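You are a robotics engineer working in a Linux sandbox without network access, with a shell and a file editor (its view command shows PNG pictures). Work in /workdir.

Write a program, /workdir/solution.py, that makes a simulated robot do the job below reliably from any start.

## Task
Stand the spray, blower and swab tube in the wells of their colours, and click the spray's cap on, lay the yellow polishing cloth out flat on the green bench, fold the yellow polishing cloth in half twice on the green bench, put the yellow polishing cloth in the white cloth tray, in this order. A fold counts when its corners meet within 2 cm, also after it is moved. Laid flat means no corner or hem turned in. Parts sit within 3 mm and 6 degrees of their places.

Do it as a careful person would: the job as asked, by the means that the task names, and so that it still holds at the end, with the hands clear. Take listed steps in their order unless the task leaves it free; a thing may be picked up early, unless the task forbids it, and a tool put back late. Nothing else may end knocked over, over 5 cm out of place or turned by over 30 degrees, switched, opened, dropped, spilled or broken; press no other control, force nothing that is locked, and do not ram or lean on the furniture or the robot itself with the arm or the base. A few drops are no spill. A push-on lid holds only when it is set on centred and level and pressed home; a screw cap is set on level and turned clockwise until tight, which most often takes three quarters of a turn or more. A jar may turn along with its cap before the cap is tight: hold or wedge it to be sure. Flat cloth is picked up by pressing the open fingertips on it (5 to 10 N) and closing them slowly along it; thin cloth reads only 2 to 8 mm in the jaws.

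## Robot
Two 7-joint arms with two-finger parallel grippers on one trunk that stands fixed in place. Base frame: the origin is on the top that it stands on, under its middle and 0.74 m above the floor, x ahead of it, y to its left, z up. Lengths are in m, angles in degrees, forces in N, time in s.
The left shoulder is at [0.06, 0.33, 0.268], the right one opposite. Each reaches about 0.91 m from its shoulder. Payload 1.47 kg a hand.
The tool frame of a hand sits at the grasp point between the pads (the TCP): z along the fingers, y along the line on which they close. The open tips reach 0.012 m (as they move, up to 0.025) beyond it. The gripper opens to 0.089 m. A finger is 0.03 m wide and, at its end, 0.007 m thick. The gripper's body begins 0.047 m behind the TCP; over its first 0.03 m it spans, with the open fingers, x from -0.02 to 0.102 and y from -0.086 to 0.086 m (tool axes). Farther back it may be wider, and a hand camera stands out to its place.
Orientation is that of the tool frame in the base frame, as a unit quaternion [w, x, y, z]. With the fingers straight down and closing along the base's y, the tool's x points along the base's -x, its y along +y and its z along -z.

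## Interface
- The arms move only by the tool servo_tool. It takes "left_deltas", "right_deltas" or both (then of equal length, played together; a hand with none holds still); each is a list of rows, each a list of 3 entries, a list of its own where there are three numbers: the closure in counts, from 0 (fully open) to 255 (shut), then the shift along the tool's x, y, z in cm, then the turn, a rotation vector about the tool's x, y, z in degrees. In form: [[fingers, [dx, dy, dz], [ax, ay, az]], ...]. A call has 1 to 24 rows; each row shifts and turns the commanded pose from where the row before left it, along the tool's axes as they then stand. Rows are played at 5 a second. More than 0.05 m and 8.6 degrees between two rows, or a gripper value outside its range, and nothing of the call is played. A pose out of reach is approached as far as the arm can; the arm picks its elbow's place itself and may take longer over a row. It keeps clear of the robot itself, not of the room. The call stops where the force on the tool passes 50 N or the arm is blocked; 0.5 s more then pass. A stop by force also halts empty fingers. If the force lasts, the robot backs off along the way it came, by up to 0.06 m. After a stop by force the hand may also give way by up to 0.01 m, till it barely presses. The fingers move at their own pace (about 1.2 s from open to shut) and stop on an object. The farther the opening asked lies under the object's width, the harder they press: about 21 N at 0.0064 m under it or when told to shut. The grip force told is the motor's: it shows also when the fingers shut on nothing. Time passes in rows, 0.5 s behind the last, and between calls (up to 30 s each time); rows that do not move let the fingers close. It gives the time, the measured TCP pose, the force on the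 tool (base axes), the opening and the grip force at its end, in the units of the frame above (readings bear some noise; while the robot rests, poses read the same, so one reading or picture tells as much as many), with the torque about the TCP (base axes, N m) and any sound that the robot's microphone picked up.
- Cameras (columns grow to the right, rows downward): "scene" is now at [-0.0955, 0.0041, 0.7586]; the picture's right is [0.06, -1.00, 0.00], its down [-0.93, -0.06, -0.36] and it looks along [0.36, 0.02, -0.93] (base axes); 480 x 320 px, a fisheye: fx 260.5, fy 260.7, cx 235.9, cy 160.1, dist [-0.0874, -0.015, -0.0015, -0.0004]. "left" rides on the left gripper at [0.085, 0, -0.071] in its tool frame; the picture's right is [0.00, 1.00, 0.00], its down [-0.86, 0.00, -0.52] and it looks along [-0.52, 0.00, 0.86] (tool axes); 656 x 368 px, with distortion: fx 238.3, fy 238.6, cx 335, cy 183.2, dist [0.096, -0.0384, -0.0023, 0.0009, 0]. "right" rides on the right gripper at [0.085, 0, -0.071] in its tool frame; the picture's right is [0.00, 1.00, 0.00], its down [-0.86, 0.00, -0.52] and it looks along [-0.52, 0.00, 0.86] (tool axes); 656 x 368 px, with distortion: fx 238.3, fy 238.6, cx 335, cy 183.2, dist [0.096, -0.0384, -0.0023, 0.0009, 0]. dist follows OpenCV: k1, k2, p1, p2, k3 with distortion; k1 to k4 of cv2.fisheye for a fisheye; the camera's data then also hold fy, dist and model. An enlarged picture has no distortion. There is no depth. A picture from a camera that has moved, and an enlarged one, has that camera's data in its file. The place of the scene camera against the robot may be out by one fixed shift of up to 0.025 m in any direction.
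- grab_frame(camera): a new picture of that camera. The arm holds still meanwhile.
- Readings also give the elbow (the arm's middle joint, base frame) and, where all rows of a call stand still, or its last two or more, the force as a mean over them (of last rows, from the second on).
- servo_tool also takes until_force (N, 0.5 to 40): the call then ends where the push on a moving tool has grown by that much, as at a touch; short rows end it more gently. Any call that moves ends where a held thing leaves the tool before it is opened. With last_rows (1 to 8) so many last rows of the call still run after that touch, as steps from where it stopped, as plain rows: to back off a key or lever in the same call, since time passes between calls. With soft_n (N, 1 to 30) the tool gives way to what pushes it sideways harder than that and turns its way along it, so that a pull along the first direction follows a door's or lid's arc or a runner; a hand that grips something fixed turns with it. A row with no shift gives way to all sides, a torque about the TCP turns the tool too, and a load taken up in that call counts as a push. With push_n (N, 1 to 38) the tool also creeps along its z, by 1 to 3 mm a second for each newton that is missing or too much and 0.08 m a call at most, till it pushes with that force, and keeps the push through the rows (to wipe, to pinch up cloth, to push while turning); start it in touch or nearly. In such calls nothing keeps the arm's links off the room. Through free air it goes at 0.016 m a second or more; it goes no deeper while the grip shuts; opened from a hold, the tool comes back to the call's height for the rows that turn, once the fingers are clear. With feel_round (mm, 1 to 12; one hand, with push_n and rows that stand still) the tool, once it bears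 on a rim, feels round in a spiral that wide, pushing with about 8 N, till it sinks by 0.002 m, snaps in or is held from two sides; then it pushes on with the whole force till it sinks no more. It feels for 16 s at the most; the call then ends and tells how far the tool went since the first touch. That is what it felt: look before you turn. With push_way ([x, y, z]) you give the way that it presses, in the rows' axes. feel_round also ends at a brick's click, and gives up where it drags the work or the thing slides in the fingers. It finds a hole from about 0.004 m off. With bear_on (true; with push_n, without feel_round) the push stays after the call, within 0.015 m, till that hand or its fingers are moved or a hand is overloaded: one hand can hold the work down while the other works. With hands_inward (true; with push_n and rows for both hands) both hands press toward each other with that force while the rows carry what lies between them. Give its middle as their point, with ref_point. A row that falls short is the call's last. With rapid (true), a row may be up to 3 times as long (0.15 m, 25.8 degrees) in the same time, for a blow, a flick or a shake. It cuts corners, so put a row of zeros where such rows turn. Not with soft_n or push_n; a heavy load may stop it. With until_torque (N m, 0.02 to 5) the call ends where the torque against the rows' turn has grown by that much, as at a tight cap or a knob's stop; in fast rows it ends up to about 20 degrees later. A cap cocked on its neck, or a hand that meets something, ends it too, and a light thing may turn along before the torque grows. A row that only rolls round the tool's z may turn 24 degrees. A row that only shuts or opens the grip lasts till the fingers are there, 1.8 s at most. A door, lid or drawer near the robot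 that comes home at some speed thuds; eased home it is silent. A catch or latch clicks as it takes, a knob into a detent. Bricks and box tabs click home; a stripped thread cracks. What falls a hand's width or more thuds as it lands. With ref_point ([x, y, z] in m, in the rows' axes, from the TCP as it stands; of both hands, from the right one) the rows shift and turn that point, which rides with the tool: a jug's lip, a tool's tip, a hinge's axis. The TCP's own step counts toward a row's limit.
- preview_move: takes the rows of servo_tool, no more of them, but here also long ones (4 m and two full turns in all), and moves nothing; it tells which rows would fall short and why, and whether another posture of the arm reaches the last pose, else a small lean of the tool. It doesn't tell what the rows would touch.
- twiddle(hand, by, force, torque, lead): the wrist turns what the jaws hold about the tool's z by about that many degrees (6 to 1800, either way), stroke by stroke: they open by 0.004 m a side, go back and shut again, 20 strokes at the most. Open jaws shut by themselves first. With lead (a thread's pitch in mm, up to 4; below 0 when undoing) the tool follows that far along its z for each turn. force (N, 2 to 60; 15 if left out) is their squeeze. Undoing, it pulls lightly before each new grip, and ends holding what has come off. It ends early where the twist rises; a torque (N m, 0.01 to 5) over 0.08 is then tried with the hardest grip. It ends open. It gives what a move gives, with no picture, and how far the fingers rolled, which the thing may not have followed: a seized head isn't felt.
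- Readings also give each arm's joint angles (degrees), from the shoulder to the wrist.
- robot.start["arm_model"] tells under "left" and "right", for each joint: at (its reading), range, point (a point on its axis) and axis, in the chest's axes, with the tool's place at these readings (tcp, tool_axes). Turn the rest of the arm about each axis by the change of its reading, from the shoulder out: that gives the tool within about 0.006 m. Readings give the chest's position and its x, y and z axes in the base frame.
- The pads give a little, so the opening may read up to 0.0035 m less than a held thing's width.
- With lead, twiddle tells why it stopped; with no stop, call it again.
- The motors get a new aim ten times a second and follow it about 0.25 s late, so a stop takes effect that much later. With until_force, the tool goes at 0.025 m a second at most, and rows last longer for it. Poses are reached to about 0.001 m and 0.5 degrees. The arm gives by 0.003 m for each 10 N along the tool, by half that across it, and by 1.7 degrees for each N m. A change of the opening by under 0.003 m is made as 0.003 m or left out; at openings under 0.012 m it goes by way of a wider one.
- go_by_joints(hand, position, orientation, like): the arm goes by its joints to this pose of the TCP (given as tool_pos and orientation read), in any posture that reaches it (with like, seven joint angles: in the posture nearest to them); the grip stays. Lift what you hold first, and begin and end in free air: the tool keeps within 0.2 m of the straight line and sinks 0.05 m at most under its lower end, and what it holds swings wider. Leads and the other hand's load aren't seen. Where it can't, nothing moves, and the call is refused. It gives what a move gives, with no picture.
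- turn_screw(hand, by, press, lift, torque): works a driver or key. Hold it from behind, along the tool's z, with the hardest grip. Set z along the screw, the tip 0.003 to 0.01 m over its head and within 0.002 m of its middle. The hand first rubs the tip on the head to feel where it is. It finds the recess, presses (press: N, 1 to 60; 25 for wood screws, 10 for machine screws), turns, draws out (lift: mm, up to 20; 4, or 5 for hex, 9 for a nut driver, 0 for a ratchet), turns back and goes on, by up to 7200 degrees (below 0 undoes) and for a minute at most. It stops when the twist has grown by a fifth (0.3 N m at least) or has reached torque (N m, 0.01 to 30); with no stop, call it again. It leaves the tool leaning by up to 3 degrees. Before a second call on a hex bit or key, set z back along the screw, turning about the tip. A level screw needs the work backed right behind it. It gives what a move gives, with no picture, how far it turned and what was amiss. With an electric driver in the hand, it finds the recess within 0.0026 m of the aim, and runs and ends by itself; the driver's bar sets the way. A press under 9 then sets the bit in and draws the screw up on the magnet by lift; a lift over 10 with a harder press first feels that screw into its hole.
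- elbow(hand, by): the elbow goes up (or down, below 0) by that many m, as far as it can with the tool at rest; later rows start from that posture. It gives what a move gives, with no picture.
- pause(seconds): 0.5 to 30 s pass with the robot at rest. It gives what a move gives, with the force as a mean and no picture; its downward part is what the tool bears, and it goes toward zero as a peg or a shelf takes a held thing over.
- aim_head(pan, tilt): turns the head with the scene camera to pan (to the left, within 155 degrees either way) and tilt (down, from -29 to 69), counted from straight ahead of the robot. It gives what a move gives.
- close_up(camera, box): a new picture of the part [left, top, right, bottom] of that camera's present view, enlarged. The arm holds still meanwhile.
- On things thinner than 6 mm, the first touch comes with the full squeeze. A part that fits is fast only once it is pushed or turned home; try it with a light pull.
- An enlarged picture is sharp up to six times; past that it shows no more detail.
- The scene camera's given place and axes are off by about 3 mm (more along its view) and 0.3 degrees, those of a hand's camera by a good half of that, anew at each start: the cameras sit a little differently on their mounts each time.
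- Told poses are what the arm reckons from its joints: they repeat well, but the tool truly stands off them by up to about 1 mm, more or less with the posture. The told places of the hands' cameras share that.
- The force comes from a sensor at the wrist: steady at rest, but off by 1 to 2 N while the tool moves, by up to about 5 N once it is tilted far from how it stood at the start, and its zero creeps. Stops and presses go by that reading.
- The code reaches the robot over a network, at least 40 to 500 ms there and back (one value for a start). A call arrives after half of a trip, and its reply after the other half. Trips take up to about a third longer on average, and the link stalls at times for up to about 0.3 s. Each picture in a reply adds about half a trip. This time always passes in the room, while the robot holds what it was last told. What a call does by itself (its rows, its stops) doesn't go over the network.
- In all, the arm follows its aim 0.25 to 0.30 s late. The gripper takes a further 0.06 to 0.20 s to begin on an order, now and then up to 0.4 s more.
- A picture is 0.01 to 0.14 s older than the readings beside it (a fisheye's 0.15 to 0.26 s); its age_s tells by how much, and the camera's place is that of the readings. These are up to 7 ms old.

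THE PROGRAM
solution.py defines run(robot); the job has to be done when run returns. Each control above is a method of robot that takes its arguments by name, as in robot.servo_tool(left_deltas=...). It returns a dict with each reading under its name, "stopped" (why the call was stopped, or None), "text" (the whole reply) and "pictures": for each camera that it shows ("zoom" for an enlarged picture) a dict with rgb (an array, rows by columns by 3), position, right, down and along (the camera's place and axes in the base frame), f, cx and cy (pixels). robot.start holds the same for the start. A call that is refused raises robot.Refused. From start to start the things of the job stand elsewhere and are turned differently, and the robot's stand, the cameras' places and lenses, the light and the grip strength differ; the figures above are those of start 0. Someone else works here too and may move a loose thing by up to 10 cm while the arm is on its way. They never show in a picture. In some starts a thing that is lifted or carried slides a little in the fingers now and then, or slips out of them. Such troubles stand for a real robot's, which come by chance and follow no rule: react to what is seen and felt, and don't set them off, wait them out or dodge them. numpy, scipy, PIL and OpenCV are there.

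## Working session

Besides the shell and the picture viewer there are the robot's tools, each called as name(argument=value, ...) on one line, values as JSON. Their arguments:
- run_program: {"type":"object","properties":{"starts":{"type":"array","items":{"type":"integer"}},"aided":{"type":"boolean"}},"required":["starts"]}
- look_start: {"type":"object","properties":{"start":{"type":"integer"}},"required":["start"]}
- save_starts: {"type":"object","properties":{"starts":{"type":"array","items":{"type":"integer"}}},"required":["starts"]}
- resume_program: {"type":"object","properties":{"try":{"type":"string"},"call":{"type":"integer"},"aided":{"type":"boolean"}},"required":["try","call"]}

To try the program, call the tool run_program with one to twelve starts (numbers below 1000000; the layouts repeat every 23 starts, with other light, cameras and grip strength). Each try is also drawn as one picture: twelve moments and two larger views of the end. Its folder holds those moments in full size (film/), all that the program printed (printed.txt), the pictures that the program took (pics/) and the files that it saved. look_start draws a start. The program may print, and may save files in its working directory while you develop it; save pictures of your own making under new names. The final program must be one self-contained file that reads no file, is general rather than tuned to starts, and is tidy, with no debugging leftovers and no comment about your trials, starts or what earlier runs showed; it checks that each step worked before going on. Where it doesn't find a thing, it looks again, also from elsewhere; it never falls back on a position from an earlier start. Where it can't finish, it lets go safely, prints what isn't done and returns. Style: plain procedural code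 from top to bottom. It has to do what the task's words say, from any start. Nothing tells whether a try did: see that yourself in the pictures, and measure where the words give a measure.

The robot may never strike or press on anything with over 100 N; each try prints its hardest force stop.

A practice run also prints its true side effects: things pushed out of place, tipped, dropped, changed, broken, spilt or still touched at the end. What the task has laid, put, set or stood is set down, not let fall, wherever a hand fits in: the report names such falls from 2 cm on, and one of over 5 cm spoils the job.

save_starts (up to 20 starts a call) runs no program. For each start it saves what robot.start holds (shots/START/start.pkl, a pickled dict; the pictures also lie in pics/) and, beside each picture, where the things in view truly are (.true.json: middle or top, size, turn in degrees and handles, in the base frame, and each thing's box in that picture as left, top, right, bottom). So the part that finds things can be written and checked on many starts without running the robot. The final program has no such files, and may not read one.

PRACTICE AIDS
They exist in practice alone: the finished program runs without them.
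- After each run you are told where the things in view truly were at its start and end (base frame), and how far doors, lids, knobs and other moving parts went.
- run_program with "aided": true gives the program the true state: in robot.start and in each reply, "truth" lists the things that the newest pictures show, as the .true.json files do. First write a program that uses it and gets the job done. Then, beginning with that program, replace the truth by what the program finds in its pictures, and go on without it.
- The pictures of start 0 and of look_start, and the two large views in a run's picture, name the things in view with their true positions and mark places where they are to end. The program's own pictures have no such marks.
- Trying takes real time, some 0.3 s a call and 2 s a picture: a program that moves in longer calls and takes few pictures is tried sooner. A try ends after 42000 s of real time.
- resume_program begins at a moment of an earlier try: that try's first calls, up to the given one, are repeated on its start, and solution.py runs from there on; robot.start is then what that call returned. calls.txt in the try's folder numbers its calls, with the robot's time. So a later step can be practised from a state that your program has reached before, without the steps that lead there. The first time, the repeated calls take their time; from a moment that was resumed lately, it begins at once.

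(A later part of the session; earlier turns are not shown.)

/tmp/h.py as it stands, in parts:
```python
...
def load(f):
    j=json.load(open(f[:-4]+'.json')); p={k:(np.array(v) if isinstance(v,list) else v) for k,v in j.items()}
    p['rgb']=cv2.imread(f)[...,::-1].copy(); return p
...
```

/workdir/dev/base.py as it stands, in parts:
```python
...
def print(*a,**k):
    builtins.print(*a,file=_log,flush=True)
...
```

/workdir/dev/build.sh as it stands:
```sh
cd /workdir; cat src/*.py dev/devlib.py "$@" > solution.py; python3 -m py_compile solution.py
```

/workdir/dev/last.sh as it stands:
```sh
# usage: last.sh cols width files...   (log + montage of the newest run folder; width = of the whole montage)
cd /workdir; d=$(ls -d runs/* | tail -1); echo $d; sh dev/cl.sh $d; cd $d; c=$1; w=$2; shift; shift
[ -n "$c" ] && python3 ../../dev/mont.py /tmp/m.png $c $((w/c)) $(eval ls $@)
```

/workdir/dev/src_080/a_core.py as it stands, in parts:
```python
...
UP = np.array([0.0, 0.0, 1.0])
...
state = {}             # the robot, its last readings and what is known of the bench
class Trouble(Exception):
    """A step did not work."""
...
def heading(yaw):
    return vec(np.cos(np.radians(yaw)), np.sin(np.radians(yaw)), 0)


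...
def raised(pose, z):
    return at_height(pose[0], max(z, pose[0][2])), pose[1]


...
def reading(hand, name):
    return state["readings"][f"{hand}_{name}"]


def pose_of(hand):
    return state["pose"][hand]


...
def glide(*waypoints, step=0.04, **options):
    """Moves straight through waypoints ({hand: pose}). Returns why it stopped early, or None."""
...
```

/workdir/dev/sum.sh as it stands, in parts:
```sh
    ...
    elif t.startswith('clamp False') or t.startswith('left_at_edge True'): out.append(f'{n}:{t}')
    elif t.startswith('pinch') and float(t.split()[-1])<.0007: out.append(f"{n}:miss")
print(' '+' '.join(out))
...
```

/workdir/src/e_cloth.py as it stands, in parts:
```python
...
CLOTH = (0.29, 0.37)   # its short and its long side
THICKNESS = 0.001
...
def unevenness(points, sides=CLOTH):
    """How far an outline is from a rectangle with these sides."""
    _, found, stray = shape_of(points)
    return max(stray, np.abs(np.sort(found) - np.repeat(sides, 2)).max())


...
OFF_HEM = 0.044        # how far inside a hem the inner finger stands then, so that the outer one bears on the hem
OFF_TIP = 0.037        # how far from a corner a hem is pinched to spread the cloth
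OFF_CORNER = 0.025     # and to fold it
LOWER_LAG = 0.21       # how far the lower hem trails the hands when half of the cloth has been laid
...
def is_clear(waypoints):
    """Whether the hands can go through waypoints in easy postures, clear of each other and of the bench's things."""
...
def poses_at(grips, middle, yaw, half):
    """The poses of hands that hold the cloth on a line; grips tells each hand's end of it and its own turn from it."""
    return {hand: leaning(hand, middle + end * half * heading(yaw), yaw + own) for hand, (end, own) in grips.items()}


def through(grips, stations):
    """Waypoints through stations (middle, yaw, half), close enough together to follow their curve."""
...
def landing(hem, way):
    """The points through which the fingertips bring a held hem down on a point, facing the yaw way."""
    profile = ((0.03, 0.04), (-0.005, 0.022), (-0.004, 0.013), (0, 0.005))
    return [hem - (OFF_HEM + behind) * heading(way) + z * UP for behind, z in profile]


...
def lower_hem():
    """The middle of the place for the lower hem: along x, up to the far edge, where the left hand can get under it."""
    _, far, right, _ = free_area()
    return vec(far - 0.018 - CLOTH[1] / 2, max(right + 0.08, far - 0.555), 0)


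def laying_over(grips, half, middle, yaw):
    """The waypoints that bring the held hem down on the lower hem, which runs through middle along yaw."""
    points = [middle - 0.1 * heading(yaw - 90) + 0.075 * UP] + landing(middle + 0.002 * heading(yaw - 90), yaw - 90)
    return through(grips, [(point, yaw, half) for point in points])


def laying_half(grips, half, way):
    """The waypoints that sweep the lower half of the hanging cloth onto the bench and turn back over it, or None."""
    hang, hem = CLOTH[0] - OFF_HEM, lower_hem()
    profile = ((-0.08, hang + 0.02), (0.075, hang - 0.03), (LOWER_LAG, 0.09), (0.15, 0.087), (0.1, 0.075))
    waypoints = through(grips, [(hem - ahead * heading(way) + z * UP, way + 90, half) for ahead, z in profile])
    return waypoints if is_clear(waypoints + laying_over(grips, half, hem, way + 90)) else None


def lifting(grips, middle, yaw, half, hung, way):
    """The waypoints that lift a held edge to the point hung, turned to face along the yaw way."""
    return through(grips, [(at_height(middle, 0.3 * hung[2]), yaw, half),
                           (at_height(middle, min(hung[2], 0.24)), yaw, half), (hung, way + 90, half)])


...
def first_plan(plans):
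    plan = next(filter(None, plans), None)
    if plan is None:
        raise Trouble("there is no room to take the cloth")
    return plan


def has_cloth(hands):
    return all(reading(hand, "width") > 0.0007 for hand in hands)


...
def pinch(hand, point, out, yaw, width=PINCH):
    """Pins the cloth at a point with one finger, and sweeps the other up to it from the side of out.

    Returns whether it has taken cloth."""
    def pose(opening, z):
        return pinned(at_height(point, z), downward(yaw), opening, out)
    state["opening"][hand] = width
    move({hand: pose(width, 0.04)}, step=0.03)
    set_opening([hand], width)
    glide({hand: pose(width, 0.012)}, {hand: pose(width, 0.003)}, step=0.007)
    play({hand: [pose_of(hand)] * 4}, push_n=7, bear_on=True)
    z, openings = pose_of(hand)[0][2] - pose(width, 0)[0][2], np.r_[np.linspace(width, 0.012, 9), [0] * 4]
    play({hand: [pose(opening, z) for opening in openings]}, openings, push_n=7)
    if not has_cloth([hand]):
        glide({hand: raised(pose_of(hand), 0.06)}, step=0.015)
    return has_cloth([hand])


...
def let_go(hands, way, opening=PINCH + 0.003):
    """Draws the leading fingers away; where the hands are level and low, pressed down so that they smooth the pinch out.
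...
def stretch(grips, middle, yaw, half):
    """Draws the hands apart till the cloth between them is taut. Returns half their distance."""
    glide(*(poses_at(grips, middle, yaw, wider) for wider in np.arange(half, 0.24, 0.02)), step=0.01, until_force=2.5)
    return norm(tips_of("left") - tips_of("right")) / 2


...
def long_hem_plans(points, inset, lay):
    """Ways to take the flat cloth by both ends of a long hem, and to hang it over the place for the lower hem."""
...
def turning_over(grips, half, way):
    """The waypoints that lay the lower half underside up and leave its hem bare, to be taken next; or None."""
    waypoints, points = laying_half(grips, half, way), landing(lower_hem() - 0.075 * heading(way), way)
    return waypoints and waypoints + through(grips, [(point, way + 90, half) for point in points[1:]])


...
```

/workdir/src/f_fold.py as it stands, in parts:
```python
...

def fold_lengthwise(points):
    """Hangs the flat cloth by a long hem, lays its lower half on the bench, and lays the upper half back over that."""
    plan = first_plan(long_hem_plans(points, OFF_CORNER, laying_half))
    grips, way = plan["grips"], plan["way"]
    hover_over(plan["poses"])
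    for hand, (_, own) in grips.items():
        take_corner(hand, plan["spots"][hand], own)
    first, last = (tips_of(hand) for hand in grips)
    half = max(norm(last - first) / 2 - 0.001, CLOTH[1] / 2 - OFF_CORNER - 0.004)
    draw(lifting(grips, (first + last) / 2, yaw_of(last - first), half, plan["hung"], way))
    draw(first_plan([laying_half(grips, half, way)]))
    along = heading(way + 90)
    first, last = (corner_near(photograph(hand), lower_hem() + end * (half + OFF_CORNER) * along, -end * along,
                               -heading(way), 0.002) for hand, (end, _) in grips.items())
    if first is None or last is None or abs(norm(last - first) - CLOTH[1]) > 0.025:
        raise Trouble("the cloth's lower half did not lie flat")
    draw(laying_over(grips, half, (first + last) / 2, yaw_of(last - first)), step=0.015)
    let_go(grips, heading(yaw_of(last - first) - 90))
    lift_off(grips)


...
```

```bash
cd /workdir; python3 - <<'E'
e=open('src/e_cloth.py').read(); f=open('src/f_fold.py').read()
e=e.replace('''    if not has_cloth([hand]):
        glide({hand: raised(pose_of(hand), 0.06)}, step=0.015)
    return has_cloth([hand])
''','''    if reading(hand, "width") > 1.8 * THICKNESS:
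        return True
    let_go([hand], out)
    return False
''')
e=e.replace('''reading(hand, "width") > 0.0007''','''reading(hand, "width") > THICKNESS''')
e=e.replace('''    glide(*(poses_at(grips, middle, yaw, wider) for wider in np.arange(half, 0.24, 0.02)), step=0.01, until_force=2.5)
''','''    apart = [poses_at(grips, middle, yaw, wider) for wider in np.linspace(half, 0.235, 8)]
    if not glide(*apart, step=0.01, until_force=2.5):
        raise Trouble("the cloth slipped from the fingers")
''')
a=e.index('def laying_over'); b=e.index('def lifting(grips')
e=e[:a]+'''def laying_half(grips, half, way, back):
    """The waypoints that sweep the lower half of the hanging cloth onto the bench, underside up, and then turn back
    over it through the points back; or None."""
    hang = CLOTH[0] - OFF_HEM
    profile = ((-0.08, hang + 0.02), (0.075, hang - 0.03), (LOWER_LAG, 0.09))
    points = [lower_hem() - ahead * heading(way) + z * UP for ahead, z in profile] + back
    waypoints = through(grips, [(point, way + 90, half) for point in points])
    return waypoints if is_clear(waypoints) else None


'''+e[b:]
e=e.replace('''    waypoints, points = laying_half(grips, half, way), landing(lower_hem() - 0.075 * heading(way), way)
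    return waypoints and waypoints + through(grips, [(point, way + 90, half) for point in points[1:]])
''','''    return laying_half(grips, half, way, landing(lower_hem() - 0.1 * heading(way), way))
''')
f=f.replace('''def fold_lengthwise(points):''','''def laying_over(grips, half, middle, yaw):
    """The waypoints that bring the held hem down on the lower hem, which runs through middle along yaw."""
    points = [middle - 0.1 * heading(yaw - 90) + 0.075 * UP] + landing(middle + 0.002 * heading(yaw - 90), yaw - 90)
    return through(grips, [(point, yaw, half) for point in points])


def turning_back(grips, half, way):
    """The waypoints that lay the lower half and stop where its corners are in sight, or None."""
    back = [lower_hem() - ahead * heading(way) + z * UP for ahead, z in ((0.15, 0.087), (0.1, 0.075))]
    return laying_half(grips, half, way, back) if is_clear(laying_over(grips, half, lower_hem(), way + 90)) else None


def fold_lengthwise(points):''')
f=f.replace("long_hem_plans(points, OFF_CORNER, laying_half)","long_hem_plans(points, OFF_CORNER, turning_back)").replace("first_plan([laying_half(grips, half, way)])","first_plan([turning_back(grips, half, way)])")
open('src/e_cloth.py','w').write(e); open('src/f_fold.py','w').write(f)
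E
sed -i 's/shift; shift/[ $# -gt 1 ] \&\& shift 2/' dev/last.sh; sed -i 's/float(t.split()\[-1\])<.0007/float(t.split()[-1])<.0018 or t.startswith("pinch") and float(t.split()[-1])>.03/' dev/sum.sh
cat > /tmp/a.py <<'E'
exec(open('/workdir/dev/off.py').read())
for f in sorted(glob.glob('runs/0[68][079]*/out.pkl')):
    o=pickle.load(open(f,'rb')); out=[]
    if 'shots' not in o or int(f[5:8])<67: continue
    state.update(o['state'])
    for s in o['shots']:
        p=s['pts']
        if p is None or unevenness(p)>.03: continue
        out.append(''.join('1' if x else '0' for x in long_hem_plans(p,OFF_TIP,turning_over))+'/'+''.join('1' if x else '0' for x in long_hem_plans(p,OFF_CORNER,turning_back)))
    print(f[5:-8],*out[:7],flush=True)
E
timeout 550 python3 /tmp/a.py
```

```text
067_start18 1100/1100 1100/1100 1001/1001 1001/1001
067_start2 1001/1001 1001/1001 1001/1001 1001/1001 1001/1001
067_start4 1001/1001 1001/1001 1001/1001 1001/1001 1001/1001 1001/1001 1001/1001
067_start9 0001/0001 1100/1100 1001/1001 0001/0001 0001/0001
069_start0 1001/1001 1001/1001 1001/1001
069_start1 1001/1001 1001/1001 1001/1001
069_start10 1001/1001 1100/1100 1001/1001 1001/1001 1001/1001
069_start3 1001/1001
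069_start5 1100/1100 1100/1100 1001/1001 1001/1001
069_start6 1001/1001
069_start7 0001/0001 0001/0001
069_start8 1001/1001
080_start10 1100/1100 1001/1001 1001/1001 1100/1100 1001/1001 1001/1001 1001/1001
080_start11 1001/1001
080_start12 1001/1001
080_start13 1100/1100
080_start14 1100/1100
080_start15 1100/1100
080_start6 1001/1001 1001/1001
080_start9 0001/0001 1100/1100 0001/0001 1100/1100 0001/0001 1100/1100 0001/0001
```

```bash
cd /workdir; sh dev/build.sh dev/clothlog.py dev/hooks.py
```

```text
(no output)
```

run_program(starts=[16,17,19,20,21,22,32,33,25,27,41,30], aided=true)

```text
start 16: the program ran to its end; ended at 519 s after 280 calls; force stops 0; side effects: none; picture: runs/082_start16/film.png
truly, at the start (base frame, m): dust blower middle [0.412, -0.403, 0.063], turned 159.0 degrees; swab tube middle [0.547, -0.364, 0.045], turned -180.0 degrees; spray cap middle [0.135, -0.233, 0.015], turned 34.0 degrees; yellow polishing cloth middle [0.25, 0.196, 0.018], its own corners [[0.31, 0.188, 0.001], [0.35, 0.252, 0.005], [0.159, 0.234, 0.001], [0.27, 0.066, 0.002]], 25% lying open; green bench top [0.21, 0.0, 0.0], turned 90.0 degrees; white cloth tray top [0.43, -0.22, 0.004], turned 90.0 degrees; white cloth tray middle [0.43, -0.22, 0.013], turned 90.0 degrees
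truly, at the end (base frame, m): cleaner spray middle [0.241, -0.25, 0.06], turned -45.0 degrees; dust blower middle [0.241, -0.186, 0.068], turned 159.0 degrees; swab tube middle [0.24, -0.125, 0.05], turned -165.0 degrees; spray cap middle [0.241, -0.25, 0.106], turned 32.0 degrees; yellow polishing cloth middle [0.436, -0.223, 0.008], its own corners [[0.522, -0.293, 0.014], [0.526, -0.292, 0.009], [0.527, -0.291, 0.006], [0.527, -0.289, 0.005]], 26% lying open; green bench top [0.21, 0.0, 0.0], turned 90.0 degrees; white cloth tray top [0.43, -0.22, 0.004], turned 90.0 degrees; red test lead middle [0.258, 0.61, 0.003]; red plug middle [0.131, 0.584, 0.006], turned 90.0 degrees; yellow test lead middle [0.258, 0.726, 0.003]; red plug middle [0.131, 0.636, 0.006], turned 90.0 degrees; yellow plug middle [0.134, 0.7, 0.006], turned 90.0 degrees; white cloth tray middle [0.43, -0.22, 0.013], turned 90.0 degrees; yellow plug middle [0.134, 0.752, 0.006], turned 90.0 degrees

start 17: the program ran to its end; ended at 686 s after 365 calls; force stops 0; side effects: none; picture: runs/082_start17/film.png
truly, at the start (base frame, m): cleaner spray middle [0.101, -0.21, 0.055], turned 106.0 degrees; dust blower middle [0.357, -0.373, 0.063], turned 86.0 degrees; swab tube middle [0.201, -0.371, 0.045], turned -9.0 degrees; spray cap middle [0.261, -0.353, 0.015], turned 5.0 degrees; yellow polishing cloth middle [0.283, 0.134, 0.019], its own corners [[0.352, 0.101, 0.001], [0.394, 0.172, 0.011], [0.196, 0.188, 0.002], [0.257, 0.045, 0.001]], 24% lying open; green bench top [0.21, 0.0, 0.0], turned 90.0 degrees; white cloth tray top [0.43, -0.22, 0.004], turned 90.0 degrees; white cloth tray middle [0.43, -0.22, 0.013], turned 90.0 degrees
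truly, at the end (base frame, m): cleaner spray middle [0.24, -0.249, 0.06], turned 106.0 degrees; dust blower middle [0.241, -0.186, 0.068], turned 86.0 degrees; swab tube middle [0.24, -0.125, 0.05], turned 66.0 degrees; spray cap middle [0.24, -0.249, 0.106], turned 35.0 degrees; yellow polishing cloth middle [0.433, -0.223, 0.008], its own corners [[0.521, -0.295, 0.007], [0.518, -0.294, 0.005], [0.522, -0.291, 0.014], [0.522, -0.292, 0.008]], 26% lying open; green bench top [0.21, 0.0, 0.0], turned 90.0 degrees; white cloth tray top [0.43, -0.22, 0.004], turned 90.0 degrees; red test lead middle [0.258, 0.61, 0.003]; red plug middle [0.131, 0.584, 0.006], turned 90.0 degrees; yellow test lead middle [0.258, 0.726, 0.003]; red plug middle [0.131, 0.636, 0.006], turned 90.0 degrees; yellow plug middle [0.134, 0.7, 0.006], turned 90.0 degrees; white cloth tray middle [0.43, -0.22, 0.013], turned 90.0 degrees; yellow plug middle [0.134, 0.752, 0.006], turned 90.0 degrees

start 19: the program ran to its end; ended at 669 s after 349 calls; force stops 0; side effects: none; picture: runs/082_start19/film.png
truly, at the start (base frame, m): cleaner spray middle [0.1, -0.163, 0.055], turned -161.0 degrees; dust blower middle [0.336, -0.329, 0.063], turned -29.0 degrees; swab tube middle [0.531, -0.327, 0.045], turned -180.0 degrees; spray cap middle [0.187, -0.33, 0.015], turned -66.0 degrees; yellow polishing cloth middle [0.355, 0.182, 0.015], its own corners [[0.393, 0.137, 0.001], [0.463, 0.152, 0.015], [0.268, 0.284, 0.002], [0.252, 0.098, 0.001]], 27% lying open; green bench top [0.21, 0.05, 0.0], turned 90.0 degrees; white cloth tray top [0.43, -0.17, 0.004], turned 90.0 degrees; white cloth tray middle [0.43, -0.17, 0.013], turned 90.0 degrees
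truly, at the end (base frame, m): cleaner spray middle [0.24, -0.199, 0.06], turned -164.0 degrees; dust blower middle [0.239, -0.135, 0.068], turned -25.0 degrees; swab tube middle [0.24, -0.075, 0.05], turned -149.0 degrees; spray cap middle [0.24, -0.199, 0.106], turned -65.0 degrees; yellow polishing cloth middle [0.433, -0.171, 0.008], its own corners [[0.522, -0.239, 0.005], [0.524, -0.235, 0.007], [0.525, -0.242, 0.012], [0.522, -0.242, 0.014]], 27% lying open; green bench top [0.21, 0.05, 0.0], turned 90.0 degrees; white cloth tray top [0.43, -0.17, 0.004], turned 90.0 degrees; red test lead middle [0.258, 0.66, 0.003]; red plug middle [0.131, 0.634, 0.006], turned 90.0 degrees; red plug middle [0.131, 0.686, 0.006], turned 90.0 degrees; yellow test lead middle [0.258, 0.776, 0.003]; yellow plug middle [0.134, 0.75, 0.006], turned 90.0 degrees; white cloth tray middle [0.43, -0.17, 0.013], turned 90.0 degrees; yellow plug middle [0.134, 0.802, 0.006], turned 90.0 degrees

start 20: the program ran to its end; ended at 688 s after 370 calls; force stops 0; side effects: none; picture: runs/082_start20/film.png
truly, at the start (base frame, m): cleaner spray middle [0.547, -0.374, 0.055], turned -164.0 degrees; dust blower middle [0.441, -0.376, 0.063], turned 76.0 degrees; swab tube middle [0.255, -0.393, 0.045], turned 48.0 degrees; spray cap middle [0.327, -0.358, 0.015], turned 37.0 degrees; yellow polishing cloth middle [0.281, 0.141, 0.017], its own corners [[0.354, 0.095, 0.001], [0.394, 0.166, 0.008], [0.2, 0.198, 0.001], [0.253, 0.033, 0.001]], 25% lying open; green bench top [0.21, 0.0, 0.0], turned 90.0 degrees; white cloth tray top [0.43, -0.22, 0.004], turned 90.0 degrees; white cloth tray middle [0.43, -0.22, 0.013], turned 90.0 degrees
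truly, at the end (base frame, m): cleaner spray middle [0.239, -0.25, 0.06], turned -154.0 degrees; dust blower middle [0.24, -0.185, 0.068], turned 26.0 degrees; swab tube middle [0.241, -0.125, 0.05], turned 123.0 degrees; spray cap middle [0.239, -0.25, 0.106], turned 145.0 degrees; yellow polishing cloth middle [0.432, -0.221, 0.008], its own corners [[0.518, -0.294, 0.01], [0.521, -0.293, 0.008], [0.521, -0.288, 0.007], [0.521, -0.289, 0.005]], 26% lying open; green bench top [0.21, 0.0, 0.0], turned 90.0 degrees; white cloth tray top [0.43, -0.22, 0.004], turned 90.0 degrees; red test lead middle [0.258, 0.61, 0.003]; red plug middle [0.131, 0.584, 0.006], turned 90.0 degrees; yellow test lead middle [0.258, 0.726, 0.003]; red plug middle [0.131, 0.636, 0.006], turned 90.0 degrees; yellow plug middle [0.134, 0.7, 0.006], turned 90.0 degrees; white cloth tray middle [0.43, -0.22, 0.013], turned 90.0 degrees; yellow plug middle [0.134, 0.752, 0.006], turned 90.0 degrees

start 21: the program ran to its end; ended at 616 s after 343 calls; force stops 0; side effects: none; picture: runs/082_start21/film.png
truly, at the start (base frame, m): cleaner spray middle [0.315, -0.373, 0.055], turned -102.0 degrees; dust blower middle [0.145, -0.223, 0.063], turned 19.0 degrees; swab tube middle [0.537, -0.401, 0.045], turned 49.0 degrees; spray cap middle [0.206, -0.355, 0.015], turned -85.0 degrees; yellow polishing cloth middle [0.302, 0.193, 0.016], its own corners [[0.341, 0.164, 0.001], [0.418, 0.191, 0.008], [0.239, 0.26, 0.001], [0.214, 0.093, 0.001]], 24% lying open; green bench top [0.21, 0.0, 0.0], turned 90.0 degrees; white cloth tray top [0.43, -0.22, 0.004], turned 90.0 degrees; white cloth tray middle [0.43, -0.22, 0.013], turned 90.0 degrees
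truly, at the end (base frame, m): cleaner spray middle [0.24, -0.25, 0.06], turned -103.0 degrees; dust blower middle [0.241, -0.186, 0.068], turned 18.0 degrees; swab tube middle [0.241, -0.126, 0.05], turned 80.0 degrees; spray cap middle [0.24, -0.25, 0.106], turned -85.0 degrees; yellow polishing cloth middle [0.439, -0.223, 0.008], its own corners [[0.525, -0.293, 0.018], [0.527, -0.297, 0.013], [0.528, -0.295, 0.007], [0.525, -0.295, 0.005]], 26% lying open; green bench top [0.21, 0.0, 0.0], turned 90.0 degrees; white cloth tray top [0.43, -0.22, 0.004], turned 90.0 degrees; red test lead middle [0.258, 0.61, 0.003]; red plug middle [0.131, 0.584, 0.006], turned 90.0 degrees; yellow test lead middle [0.258, 0.726, 0.003]; red plug middle [0.131, 0.636, 0.006], turned 90.0 degrees; yellow plug middle [0.134, 0.7, 0.006], turned 90.0 degrees; white cloth tray middle [0.43, -0.22, 0.013], turned 90.0 degrees; yellow plug middle [0.134, 0.752, 0.006], turned 90.0 degrees

start 22: the program ran to its end; ended at 677 s after 334 calls; force stops 0; side effects: none; picture: runs/082_start22/film.png
truly, at the start (base frame, m): cleaner spray middle [0.569, -0.364, 0.055], turned 28.0 degrees; dust blower middle [0.422, -0.403, 0.063], turned 28.0 degrees; swab tube middle [0.178, -0.277, 0.045], turned 138.0 degrees; spray cap middle [0.501, -0.374, 0.015], turned -35.0 degrees; yellow polishing cloth middle [0.297, 0.14, 0.019], its own corners [[0.353, 0.09, 0.001], [0.406, 0.147, 0.013], [0.221, 0.222, 0.001], [0.261, 0.034, 0.001]], 22% lying open; green bench top [0.21, 0.0, 0.0], turned 90.0 degrees; white cloth tray top [0.43, -0.22, 0.004], turned 90.0 degrees; white cloth tray middle [0.43, -0.22, 0.013], turned 90.0 degrees
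truly, at the end (base frame, m): cleaner spray middle [0.241, -0.25, 0.06], turned 28.0 degrees; dust blower middle [0.241, -0.186, 0.068], turned 28.0 degrees; swab tube middle [0.24, -0.126, 0.05], turned -86.0 degrees; spray cap middle [0.241, -0.25, 0.106], turned -64.0 degrees; yellow polishing cloth middle [0.437, -0.224, 0.008], its own corners [[0.526, -0.294, 0.01], [0.528, -0.294, 0.009], [0.528, -0.291, 0.007], [0.526, -0.291, 0.005]], 26% lying open; green bench top [0.21, 0.0, 0.0], turned 90.0 degrees; white cloth tray top [0.43, -0.22, 0.004], turned 90.0 degrees; red test lead middle [0.258, 0.61, 0.003]; red plug middle [0.131, 0.584, 0.006], turned 90.0 degrees; yellow test lead middle [0.258, 0.726, 0.003]; red plug middle [0.131, 0.636, 0.006], turned 90.0 degrees; yellow plug middle [0.134, 0.7, 0.006], turned 90.0 degrees; white cloth tray middle [0.43, -0.22, 0.013], turned 90.0 degrees; yellow plug middle [0.134, 0.752, 0.006], turned 90.0 degrees

start 32: the program ran to its end; ended at 1936 s after 941 calls; force stops 0; side effects: none; picture: runs/082_start32/film.png
truly, at the start (base frame, m): cleaner spray middle [0.203, -0.342, 0.055], turned -89.0 degrees; dust blower middle [0.344, -0.393, 0.063], turned -61.0 degrees; swab tube middle [0.261, -0.39, 0.045], turned -66.0 degrees; spray cap middle [0.014, -0.199, 0.015], turned 40.0 degrees; yellow polishing cloth middle [0.216, 0.13, 0.019], its own corners [[0.243, 0.078, 0.001], [0.318, 0.108, 0.011], [0.146, 0.215, 0.003], [0.12, 0.033, 0.001]], 24% lying open; green bench top [0.16, 0.0, 0.0], turned 90.0 degrees; white cloth tray top [0.38, -0.22, 0.004], turned 90.0 degrees; white cloth tray middle [0.38, -0.22, 0.013], turned 90.0 degrees; door lever middle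 [-0.272, -0.611, 0.281], turned to -0.0 degrees (shut 0.0, open 40.0); door middle [-0.272, -0.9, 0.259], turned to 0.0 degrees (shut 0.0, open 100.0)
truly, at the end (base frame, m): cleaner spray middle [0.191, -0.25, 0.06], turned -89.0 degrees; dust blower middle [0.191, -0.186, 0.068], turned -61.0 degrees; swab tube middle [0.189, -0.126, 0.05], turned 9.0 degrees; spray cap middle [0.191, -0.25, 0.106], turned 40.0 degrees; yellow polishing cloth middle [0.386, -0.222, 0.008], its own corners [[0.475, -0.292, 0.007], [0.472, -0.292, 0.005], [0.473, -0.293, 0.016], [0.473, -0.295, 0.007]], 27% lying open; green bench top [0.16, 0.0, 0.0], turned 90.0 degrees; white cloth tray top [0.38, -0.22, 0.004], turned 90.0 degrees; red test lead middle [0.208, 0.61, 0.003]; yellow test lead middle [0.208, 0.726, 0.003]; red plug middle [0.081, 0.584, 0.006], turned 90.0 degrees; red plug middle [0.081, 0.636, 0.006], turned 90.0 degrees; white cloth tray middle [0.38, -0.22, 0.013], turned 90.0 degrees; yellow plug middle [0.084, 0.7, 0.006], turned 90.0 degrees; yellow plug middle [0.084, 0.752, 0.006], turned 90.0 degrees
truly, parts that move: door lever turns from 0 (shut) to 40 (open) degrees: -0 at the start, -0 to -0 on the way, -0 at the end; door turns from 0 (shut) to 100 (open) degrees: 0 at the start, 0 to 0 on the way, 0 at the end

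start 33: the program ran to its end; ended at 945 s after 444 calls; force stops 0; side effects: none; picture: runs/082_start33/film.png
truly, at the start (base frame, m): cleaner spray middle [0.314, -0.363, 0.055], turned -35.0 degrees; dust blower middle [0.551, -0.38, 0.063], turned -41.0 degrees; swab tube middle [0.482, -0.378, 0.045], turned -113.0 degrees; spray cap middle [0.38, -0.385, 0.015], turned -95.0 degrees; yellow polishing cloth middle [0.341, 0.171, 0.017], its own corners [[0.399, 0.141, 0.001], [0.453, 0.197, 0.004], [0.281, 0.252, 0.001], [0.294, 0.036, 0.002]], 26% lying open; green bench top [0.21, 0.0, 0.0], turned 90.0 degrees; white cloth tray top [0.43, -0.22, 0.004], turned 90.0 degrees; white cloth tray middle [0.43, -0.22, 0.013], turned 90.0 degrees
truly, at the end (base frame, m): cleaner spray middle [0.24, -0.249, 0.06], turned -14.0 degrees; dust blower middle [0.241, -0.186, 0.068], turned -41.0 degrees; swab tube middle [0.241, -0.126, 0.05], turned -83.0 degrees; spray cap middle [0.24, -0.249, 0.106], turned -95.0 degrees; yellow polishing cloth middle [0.432, -0.22, 0.008], its own corners [[0.523, -0.289, 0.005], [0.522, -0.288, 0.007], [0.519, -0.293, 0.009], [0.514, -0.295, 0.015]], 26% lying open; green bench top [0.21, 0.0, 0.0], turned 90.0 degrees; white cloth tray top [0.43, -0.22, 0.004], turned 90.0 degrees; red test lead middle [0.258, 0.61, 0.003]; red plug middle [0.131, 0.584, 0.006], turned 90.0 degrees; yellow test lead middle [0.258, 0.726, 0.003]; red plug middle [0.131, 0.636, 0.006], turned 90.0 degrees; yellow plug middle [0.134, 0.7, 0.006], turned 90.0 degrees; white cloth tray middle [0.43, -0.22, 0.013], turned 90.0 degrees; yellow plug middle [0.134, 0.752, 0.006], turned 90.0 degrees

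start 25: the program ran to its end; ended at 1722 s after 760 calls; force stops 0; side effects: none; picture: runs/082_start25/film.png
truly, at the start (base frame, m): dust blower middle [0.295, -0.39, 0.063], turned 153.0 degrees; swab tube middle [0.532, -0.383, 0.045], turned 157.0 degrees; spray cap middle [0.069, -0.17, 0.015], turned -158.0 degrees; yellow polishing cloth middle [0.242, 0.122, 0.019], its own corners [[0.308, 0.08, 0.001], [0.344, 0.151, 0.007], [0.171, 0.181, 0.011], [0.197, 0.02, 0.001]], 20% lying open; green bench top [0.21, 0.0, 0.0], turned 90.0 degrees; white cloth tray top [0.43, -0.22, 0.004], turned 90.0 degrees; white cloth tray middle [0.43, -0.22, 0.013], turned 90.0 degrees
truly, at the end (base frame, m): cleaner spray middle [0.241, -0.25, 0.06], turned -96.0 degrees; dust blower middle [0.241, -0.186, 0.068], turned 152.0 degrees; swab tube middle [0.241, -0.125, 0.05], turned -173.0 degrees; spray cap middle [0.241, -0.25, 0.106], turned -158.0 degrees; yellow polishing cloth middle [0.436, -0.219, 0.009], its own corners [[0.525, -0.292, 0.013], [0.519, -0.288, 0.025], [0.525, -0.289, 0.005], [0.524, -0.29, 0.011]], 26% lying open; green bench top [0.21, 0.0, 0.0], turned 90.0 degrees; white cloth tray top [0.43, -0.22, 0.004], turned 90.0 degrees; red test lead middle [0.258, 0.61, 0.003]; red plug middle [0.131, 0.584, 0.006], turned 90.0 degrees; yellow test lead middle [0.258, 0.726, 0.003]; red plug middle [0.131, 0.636, 0.006], turned 90.0 degrees; yellow plug middle [0.134, 0.7, 0.006], turned 90.0 degrees; white cloth tray middle [0.43, -0.22, 0.013], turned 90.0 degrees; yellow plug middle [0.134, 0.752, 0.006], turned 90.0 degrees

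start 27: the program ran to its end; ended at 780 s after 381 calls; force stops 0; side effects: none; picture: runs/082_start27/film.png
truly, at the start (base frame, m): cleaner spray middle [0.206, -0.367, 0.055], turned 13.0 degrees; dust blower middle [0.444, -0.379, 0.063], turned -36.0 degrees; swab tube middle [0.188, -0.285, 0.045], turned -39.0 degrees; spray cap middle [0.548, -0.372, 0.015], turned 70.0 degrees; yellow polishing cloth middle [0.316, 0.126, 0.017], its own corners [[0.398, 0.088, 0.001], [0.425, 0.158, 0.005], [0.233, 0.17, 0.002], [0.275, 0.018, 0.001]], 26% lying open; green bench top [0.21, 0.0, 0.0], turned 90.0 degrees; white cloth tray top [0.43, -0.22, 0.004], turned 90.0 degrees; white cloth tray middle [0.43, -0.22, 0.013], turned 90.0 degrees
truly, at the end (base frame, m): cleaner spray middle [0.241, -0.25, 0.06], turned 27.0 degrees; dust blower middle [0.241, -0.187, 0.068], turned -35.0 degrees; swab tube middle [0.24, -0.124, 0.05], turned 96.0 degrees; spray cap middle [0.241, -0.25, 0.106], turned 31.0 degrees; yellow polishing cloth middle [0.432, -0.22, 0.009], its own corners [[0.522, -0.292, 0.007], [0.521, -0.287, 0.016], [0.52, -0.291, 0.005], [0.521, -0.284, 0.006]], 25% lying open; green bench top [0.21, 0.0, 0.0], turned 90.0 degrees; white cloth tray top [0.43, -0.22, 0.004], turned 90.0 degrees; red test lead middle [0.258, 0.61, 0.003]; red plug middle [0.131, 0.584, 0.006], turned 90.0 degrees; yellow test lead middle [0.258, 0.726, 0.003]; red plug middle [0.131, 0.636, 0.006], turned 90.0 degrees; yellow plug middle [0.134, 0.7, 0.006], turned 90.0 degrees; white cloth tray middle [0.43, -0.22, 0.013], turned 90.0 degrees; yellow plug middle [0.134, 0.752, 0.006], turned 90.0 degrees

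start 41: the program ran to its end; ended at 3336 s after 1578 calls; force stops 0; side effects: none; picture: runs/082_start41/film.png
truly, at the start (base frame, m): cleaner spray middle [0.188, -0.338, 0.055], turned -24.0 degrees; dust blower middle [0.473, -0.451, 0.063], turned -47.0 degrees; swab tube middle [0.31, -0.411, 0.045], turned 64.0 degrees; spray cap middle [0.243, -0.44, 0.015], turned -172.0 degrees; yellow polishing cloth middle [0.316, 0.202, 0.018], its own corners [[0.364, 0.147, 0.001], [0.433, 0.198, 0.01], [0.25, 0.262, 0.014], [0.23, 0.115, 0.001]], 23% lying open; green bench top [0.21, -0.05, 0.0], turned 90.0 degrees; white cloth tray top [0.43, -0.27, 0.004], turned 90.0 degrees; door lever middle [-0.222, -0.661, 0.281], turned to -0.0 degrees (shut 0.0, open 40.0); door middle [-0.222, -0.95, 0.259], turned to 0.0 degrees (shut 0.0, open 100.0); white cloth tray middle [0.43, -0.27, 0.013], turned 90.0 degrees
truly, at the end (base frame, m): cleaner spray middle [0.241, -0.3, 0.06], turned -23.0 degrees; dust blower middle [0.241, -0.236, 0.068], turned -47.0 degrees; swab tube middle [0.24, -0.176, 0.05], turned 94.0 degrees; spray cap middle [0.241, -0.3, 0.106], turned -172.0 degrees; yellow polishing cloth middle [0.443, -0.275, 0.009], its own corners [[0.537, -0.339, 0.016], [0.51, -0.321, 0.021], [0.537, -0.341, 0.008], [0.538, -0.336, 0.009]], 26% lying open; green bench top [0.21, -0.05, 0.0], turned 90.0 degrees; white cloth tray top [0.43, -0.27, 0.004], turned 90.0 degrees; red test lead middle [0.258, 0.56, 0.003]; yellow test lead middle [0.258, 0.676, 0.003]; red plug middle [0.131, 0.534, 0.006], turned 90.0 degrees; red plug middle [0.131, 0.586, 0.006], turned 90.0 degrees; yellow plug middle [0.134, 0.65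, 0.006], turned 90.0 degrees; white cloth tray middle [0.43, -0.27, 0.013], turned 90.0 degrees; yellow plug middle [0.134, 0.702, 0.006], turned 90.0 degrees
truly, parts that move: door lever turns from 0 (shut) to 40 (open) degrees: -0 at the start, -0 to -0 on the way, -0 at the end; door turns from 0 (shut) to 100 (open) degrees: 0 at the start, 0 to 0 on the way, 0 at the end

start 30: the program ran to its end; ended at 767 s after 375 calls; force stops 0; side effects: none; picture: runs/082_start30/film.png
truly, at the start (base frame, m): cleaner spray middle [0.221, -0.389, 0.055], turned -165.0 degrees; dust blower middle [0.318, -0.434, 0.063], turned 100.0 degrees; swab tube middle [0.41, -0.426, 0.045], turned -177.0 degrees; spray cap middle [0.473, -0.419, 0.015], turned -123.0 degrees; yellow polishing cloth middle [0.186, 0.088, 0.017], its own corners [[0.227, 0.046, 0.001], [0.296, 0.068, 0.018], [0.121, 0.181, 0.002], [0.093, -0.009, 0.001]], 26% lying open; green bench top [0.16, -0.05, 0.0], turned 90.0 degrees; white cloth tray top [0.38, -0.27, 0.004], turned 90.0 degrees; white cloth tray middle [0.38, -0.27, 0.013], turned 90.0 degrees
truly, at the end (base frame, m): cleaner spray middle [0.19, -0.3, 0.06], turned -165.0 degrees; dust blower middle [0.19, -0.236, 0.068], turned 100.0 degrees; swab tube middle [0.19, -0.175, 0.05], turned -132.0 degrees; spray cap middle [0.19, -0.3, 0.106], turned -79.0 degrees; yellow polishing cloth middle [0.384, -0.269, 0.008], its own corners [[0.472, -0.342, 0.014], [0.474, -0.342, 0.01], [0.473, -0.336, 0.007], [0.473, -0.34, 0.005]], 26% lying open; green bench top [0.16, -0.05, 0.0], turned 90.0 degrees; white cloth tray top [0.38, -0.27, 0.004], turned 90.0 degrees; red test lead middle [0.208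, 0.56, 0.003]; yellow test lead middle [0.208, 0.676, 0.003]; white cloth tray middle [0.38, -0.27, 0.013], turned 90.0 degrees; red plug middle [0.081, 0.534, 0.006], turned 90.0 degrees; red plug middle [0.081, 0.586, 0.006], turned 90.0 degrees; yellow plug middle [0.084, 0.65, 0.006], turned 90.0 degrees; yellow plug middle [0.084, 0.702, 0.006], turned 90.0 degrees
```

```bash
cd /workdir; sh dev/sum.sh 082
```

```text
== runs/082_start16 [278 516s 1676r printed: 
 95:0.25 112:0.33 139:0.55 166:0.94/17 stroke 175:0.98/8 
 176 FLAT [293,356,293,373][463,472] 
 206 FOLD1 [8,368,8,364][362,370] 211:0.51 224:0.51 
 240 FOLD2 [7,4,3,9][7,4] 250:0.26 261:0.26 
 274 END [6,3,2,11][10,5] 278:0.26
== runs/082_start17 [363 682s 2481r printed: 
 87:0.24 105:0.37 132:0.54 160:0.54 174:miss 194:0.53 223:0.73 250:0.98/8 
 251 FLAT [288,369,291,368][467,470] 
 281 FOLD1 [11,357,7,373][368,362] 286:0.51 299:0.51 309:0.51 
 325 FOLD2 [3,11,5,7][9,9] 335:0.26 346:0.26 
 359 END [4,10,6,3][8,5] 363:0.26
== runs/082_start19 [347 665s 2123r printed: 
 
 35 STOP servo_tool stopped in row 2 (right hand): the held thing left the tool 35:fail-blowe 107:0.27 115:miss 132:0.44 159:0.5 187:0.46 216:0.9/34 243:0.99/6 
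 244 FLAT [287,373,293,368][473,467] 
 274 FOLD1 [6,373,7,365][371,367] 279:0.51 292:0.51 
 308 FOLD2 [7,10,4,8][9,9] 318:0.26 329:0.26 
 342 END [5,9,4,9][8,10] 347:0.27
== runs/082_start20 [368 683s 2002r printed: 
 27:fail-spray 
 56 STOP servo_tool stopped in row 4 (right hand): the held thing left the tool 56:fail-blowe 117:fail-cap,( 144:0.25 162:0.37 189:0.79 216:0.98/8 
 217 FLAT [293,364,286,374][467,471] 
 251 FOLD1 [3,369,3,367][368,368] 256:0.52 269:0.51 
 285 FOLD2 [3,4,4,5][5,4] 295:0.26 306:0.26 313:clamp False 0.0394 318:0.26 325:clamp False 0.0386 330:0.25 340:0.26 350:0.25 
 363 END [4,5,2,8][7,5] 368:0.26
== runs/082_start21 [341 612s 1706r printed: 
 46:fail-swab  63:fail-swab  82:fail-swab  100:fail-swab  151:0.24 170:0.48 197:0.5 224:0.97/9 stroke 235:0.98/5 
 236 FLAT [282,370,283,366][468,460] 
 268 FOLD1 [7,371,16,360][369,362] 273:0.51 286:0.51 
 302 FOLD2 [5,7,5,14][8,12] 312:0.26 323:0.27 
 336 END [7,6,4,13][12,8] 341:0.26
== runs/082_start22 [332 673s 2191r printed: 
 92:0.22 110:0.4 137:0.65 165:0.82 192:0.97/8 
 193 FLAT [289,373,280,362][474,455] 
 227 FOLD1 [5,372,16,359][368,363] 232:0.51 245:0.51 
 261 FOLD2 [4,7,3,7][5,8] 271:0.27 282:0.27 289:clamp False 0.0387 294:0.27 304:0.26 314:0.26 
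 327 END [2,4,3,6][5,5] 332:0.26
== runs/082_start25 [758 1718s 6449r printed: 
 27:fail-spray 44:fail-spray 
 58 STOP servo_tool stopped in row 6 (right hand): it sank and bears again,or is held from two sides 125:0.2 144:0.32 171:0.46 198:0.8 225:0.96/10 stroke 234:0.97/5 
 235 FLAT [293,373,288,374][476,470] 
 269 FOLD1 [13,365,11,371][375,361] 274:0.5 287:0.51 
 303 FOLD2 [11,14,3,13][13,13] 313:0.26 324:0.26 331:clamp False 0.0394 336:0.26 346:0.26 353:clamp False 0.0394 358:0.26 368:0.26 375:clamp False 0.0394 380:0.26 390:0.26 
 390 TROUBLE the folded cloth's end could not be taken 393:0.26 412:0.2 420:miss 437:0.21 445:miss 463:0.3 482:0.44 509:0.48 536:0.5 563:0.5 590:0.52 617:0.61 646:0.95/10 stroke 655:0.99/4 
 656 FLAT [292,373,290,361][477,460] 
 686 FOLD1 [15,368,12,370][375,363] 691:0.5 704:0.51 
 720 FOLD2 [14,21,6,5][8,15] 730:0.26 741:0.26 
 754 END [14,21,6,3][9,15] 758:0.26
== runs/082_start27 [379 775s 2860r printed: 
 14:fail-spray 
 79 STOP servo_tool stopped in row 3 (right hand): the held thing left the tool 79:fail-cap,( 110:0.26 128:0.41 155:0.39 184:0.39 211:0.56 225:miss 245:0.52 272:0.98/6 
 273 FLAT [286,374,289,366][473,464] 
 307 FOLD1 [12,368,2,366][366,368] 312:0.5 325:0.51 
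 341 FOLD2 [9,13,8,10][7,10] 351:0.26 362:0.26 
 375 END [10,12,7,8][3,10] 379:0.25
== runs/082_start30 [373 762s 2662r printed: 
 89:0.26 109:0.31 136:0.55 163:0.98/6 
 164 FLAT [286,374,287,364][468,467] 
 199 FOLD1 [3,368,5,367][367,368] 204:0.5 
 204 TROUBLE the cloth's corners do not meet 207:0.5 237:0.97/5 264:0.97/4 
 265 FLAT [293,371,291,370][470,474] 
 301 FOLD1 [5,368,6,362][363,367] 306:0.5 319:0.51 
 335 FOLD2 [3,8,5,6][7,7] 345:0.26 356:0.27 
 369 END [4,7,4,9][9,5] 373:0.26
== runs/082_start32 [939 1931s 7125r printed: 
 89:0.24 109:0.35 136:0.48 150:miss 157:miss 
 157 set_down ({'right': (-1,0),'left': (1,0)},) the fingers missed the cloth 169:0.5 196:0.63 225:0.64 252:0.97/10 stroke 263:0.97/6 
 264 FLAT [290,376,290,364][469,471] 
 299 FOLD1 [4,370,8,369][368,371] 304:0.51 
 304 TROUBLE the cloth's corners do not meet 307:0.51 337:0.93/14 stroke 346:0.94/14 373:0.98/5 
 374 FLAT [290,364,287,374][472,465] 
 409 FOLD1 [4,365,14,365][366,364] 414:0.51 427:0.5 
 443 FOLD2 [4,6,8,12][7,9] 453:0.26 464:0.26 471:clamp False 0.0389 476:0.26 486:0.26 493:clamp False 0.0391 498:0.26 508:0.26 515:clamp False 0.0391 520:0.26 530:0.27 
 530 TROUBLE the folded cloth's end could not be taken 533:0.27 552:0.41 571:0.46 598:0.55 626:0.94/15 stroke stroke 643:0.94/18 turn 675:0.63 704:0.7 733:0.89/19 760:0.94/10 stroke 769:0.94/10 turn 800:0.65 830:0.96/7 
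 831 FLAT [286,365,279,361][472,448] 
 866 FOLD1 [12,356,9,368][365,359] 871:0.51 884:0.51 
 900 FOLD2 [3,12,9,3][10,4] 910:0.26 921:0.27 
 934 END [4,11,9,4][9,4] 939:0.27
== runs/082_start33 [442 939s 3284r printed: 
 
 23 STOP servo_tool stopped in row 9 (right hand): the held thing left the tool 23:fail-spray 126:0.26 143:0.36 170:0.5 199:0.46 217:0.4 231:miss 251:0.45 278:0.9/25 305:0.95/7 
 306 FLAT [287,371,287,368][470,466] 
 338 FOLD1 [4,368,6,362][366,364] 343:0.51 356:0.5 
 372 FOLD2 [2,4,7,10][4,8] 382:0.27 393:0.27 400:clamp False 0.0389 405:0.26 415:0.27 425:0.27 
 438 END [2,6,8,15][7,13] 442:0.26
== runs/082_start41 [1576 3332s 12851r printed: 
 60:fail-swab  78:fail-swab  123:0.23 141:0.38 150:miss 175:0.39 202:0.52 229:0.46 238:miss 263:0.47 290:0.81 317:0.95/6 344:0.92/14 371:0.96/8 398:0.94/13 425:0.96/6 
 426 FLAT [277,359,290,371][473,450] 
 459 FOLD1 [54,353,2,366][367,352] 464:0.47 477:0.49 
 493 FOLD2 [54,52,41,40][5,27] 503:0.28 
 503 TROUBLE the cloth's corners do not meet 506:0.28 524:0.4 551:0.46 578:0.51 605:0.51 632:0.49 659:0.49 686:0.46 715:0.45 742:0.47 769:0.49 796:0.49 823:0.46 850:0.46 877:0.47 907:0.43 934:0.78 961:0.9/16 991:0.93/14 stroke stroke 1007:0.96/13 turn 1036:0.64 
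 1061 TROUBLE the cloth could not be laid out flat 1066:0.97/13 1093:0.94/30 1120:0.97/8 
 1121 FLAT [286,369,275,357][475,442] 
 1153 FOLD1 [4,368,19,359][371,356] 1158:0.51 1171:0.51 
 1187 FOLD2 [5,10,2,13][10,12] 1197:0.25 1208:0.26 1215:left_at_edge True 1218:clamp False 0.0384 1223:0.26 1233:0.25 1243:0.26 1253:0.26 1263:0.26 1273:0.26 
 1273 TROUBLE the folded cloth's end could not be taken 1276:0.26 1295:0.46 1323:0.63 1350:0.92/11 stroke stroke 1365:0.93/10 1392:0.95/10 stroke 1401:0.96/9 turn 1431:0.59 1459:0.95/13 stroke 1468:0.97/8 
 1469 FLAT [279,362,287,363][473,446] 
 1503 FOLD1 [29,349,2,369][367,351] 1508:0.51 1521:0.51 
 1537 FOLD2 [25,28,4,6][8,24] 1547:0.27 1558:0.26 
 1572 END [33,36,5,8][8,34] 1576:0.26
```

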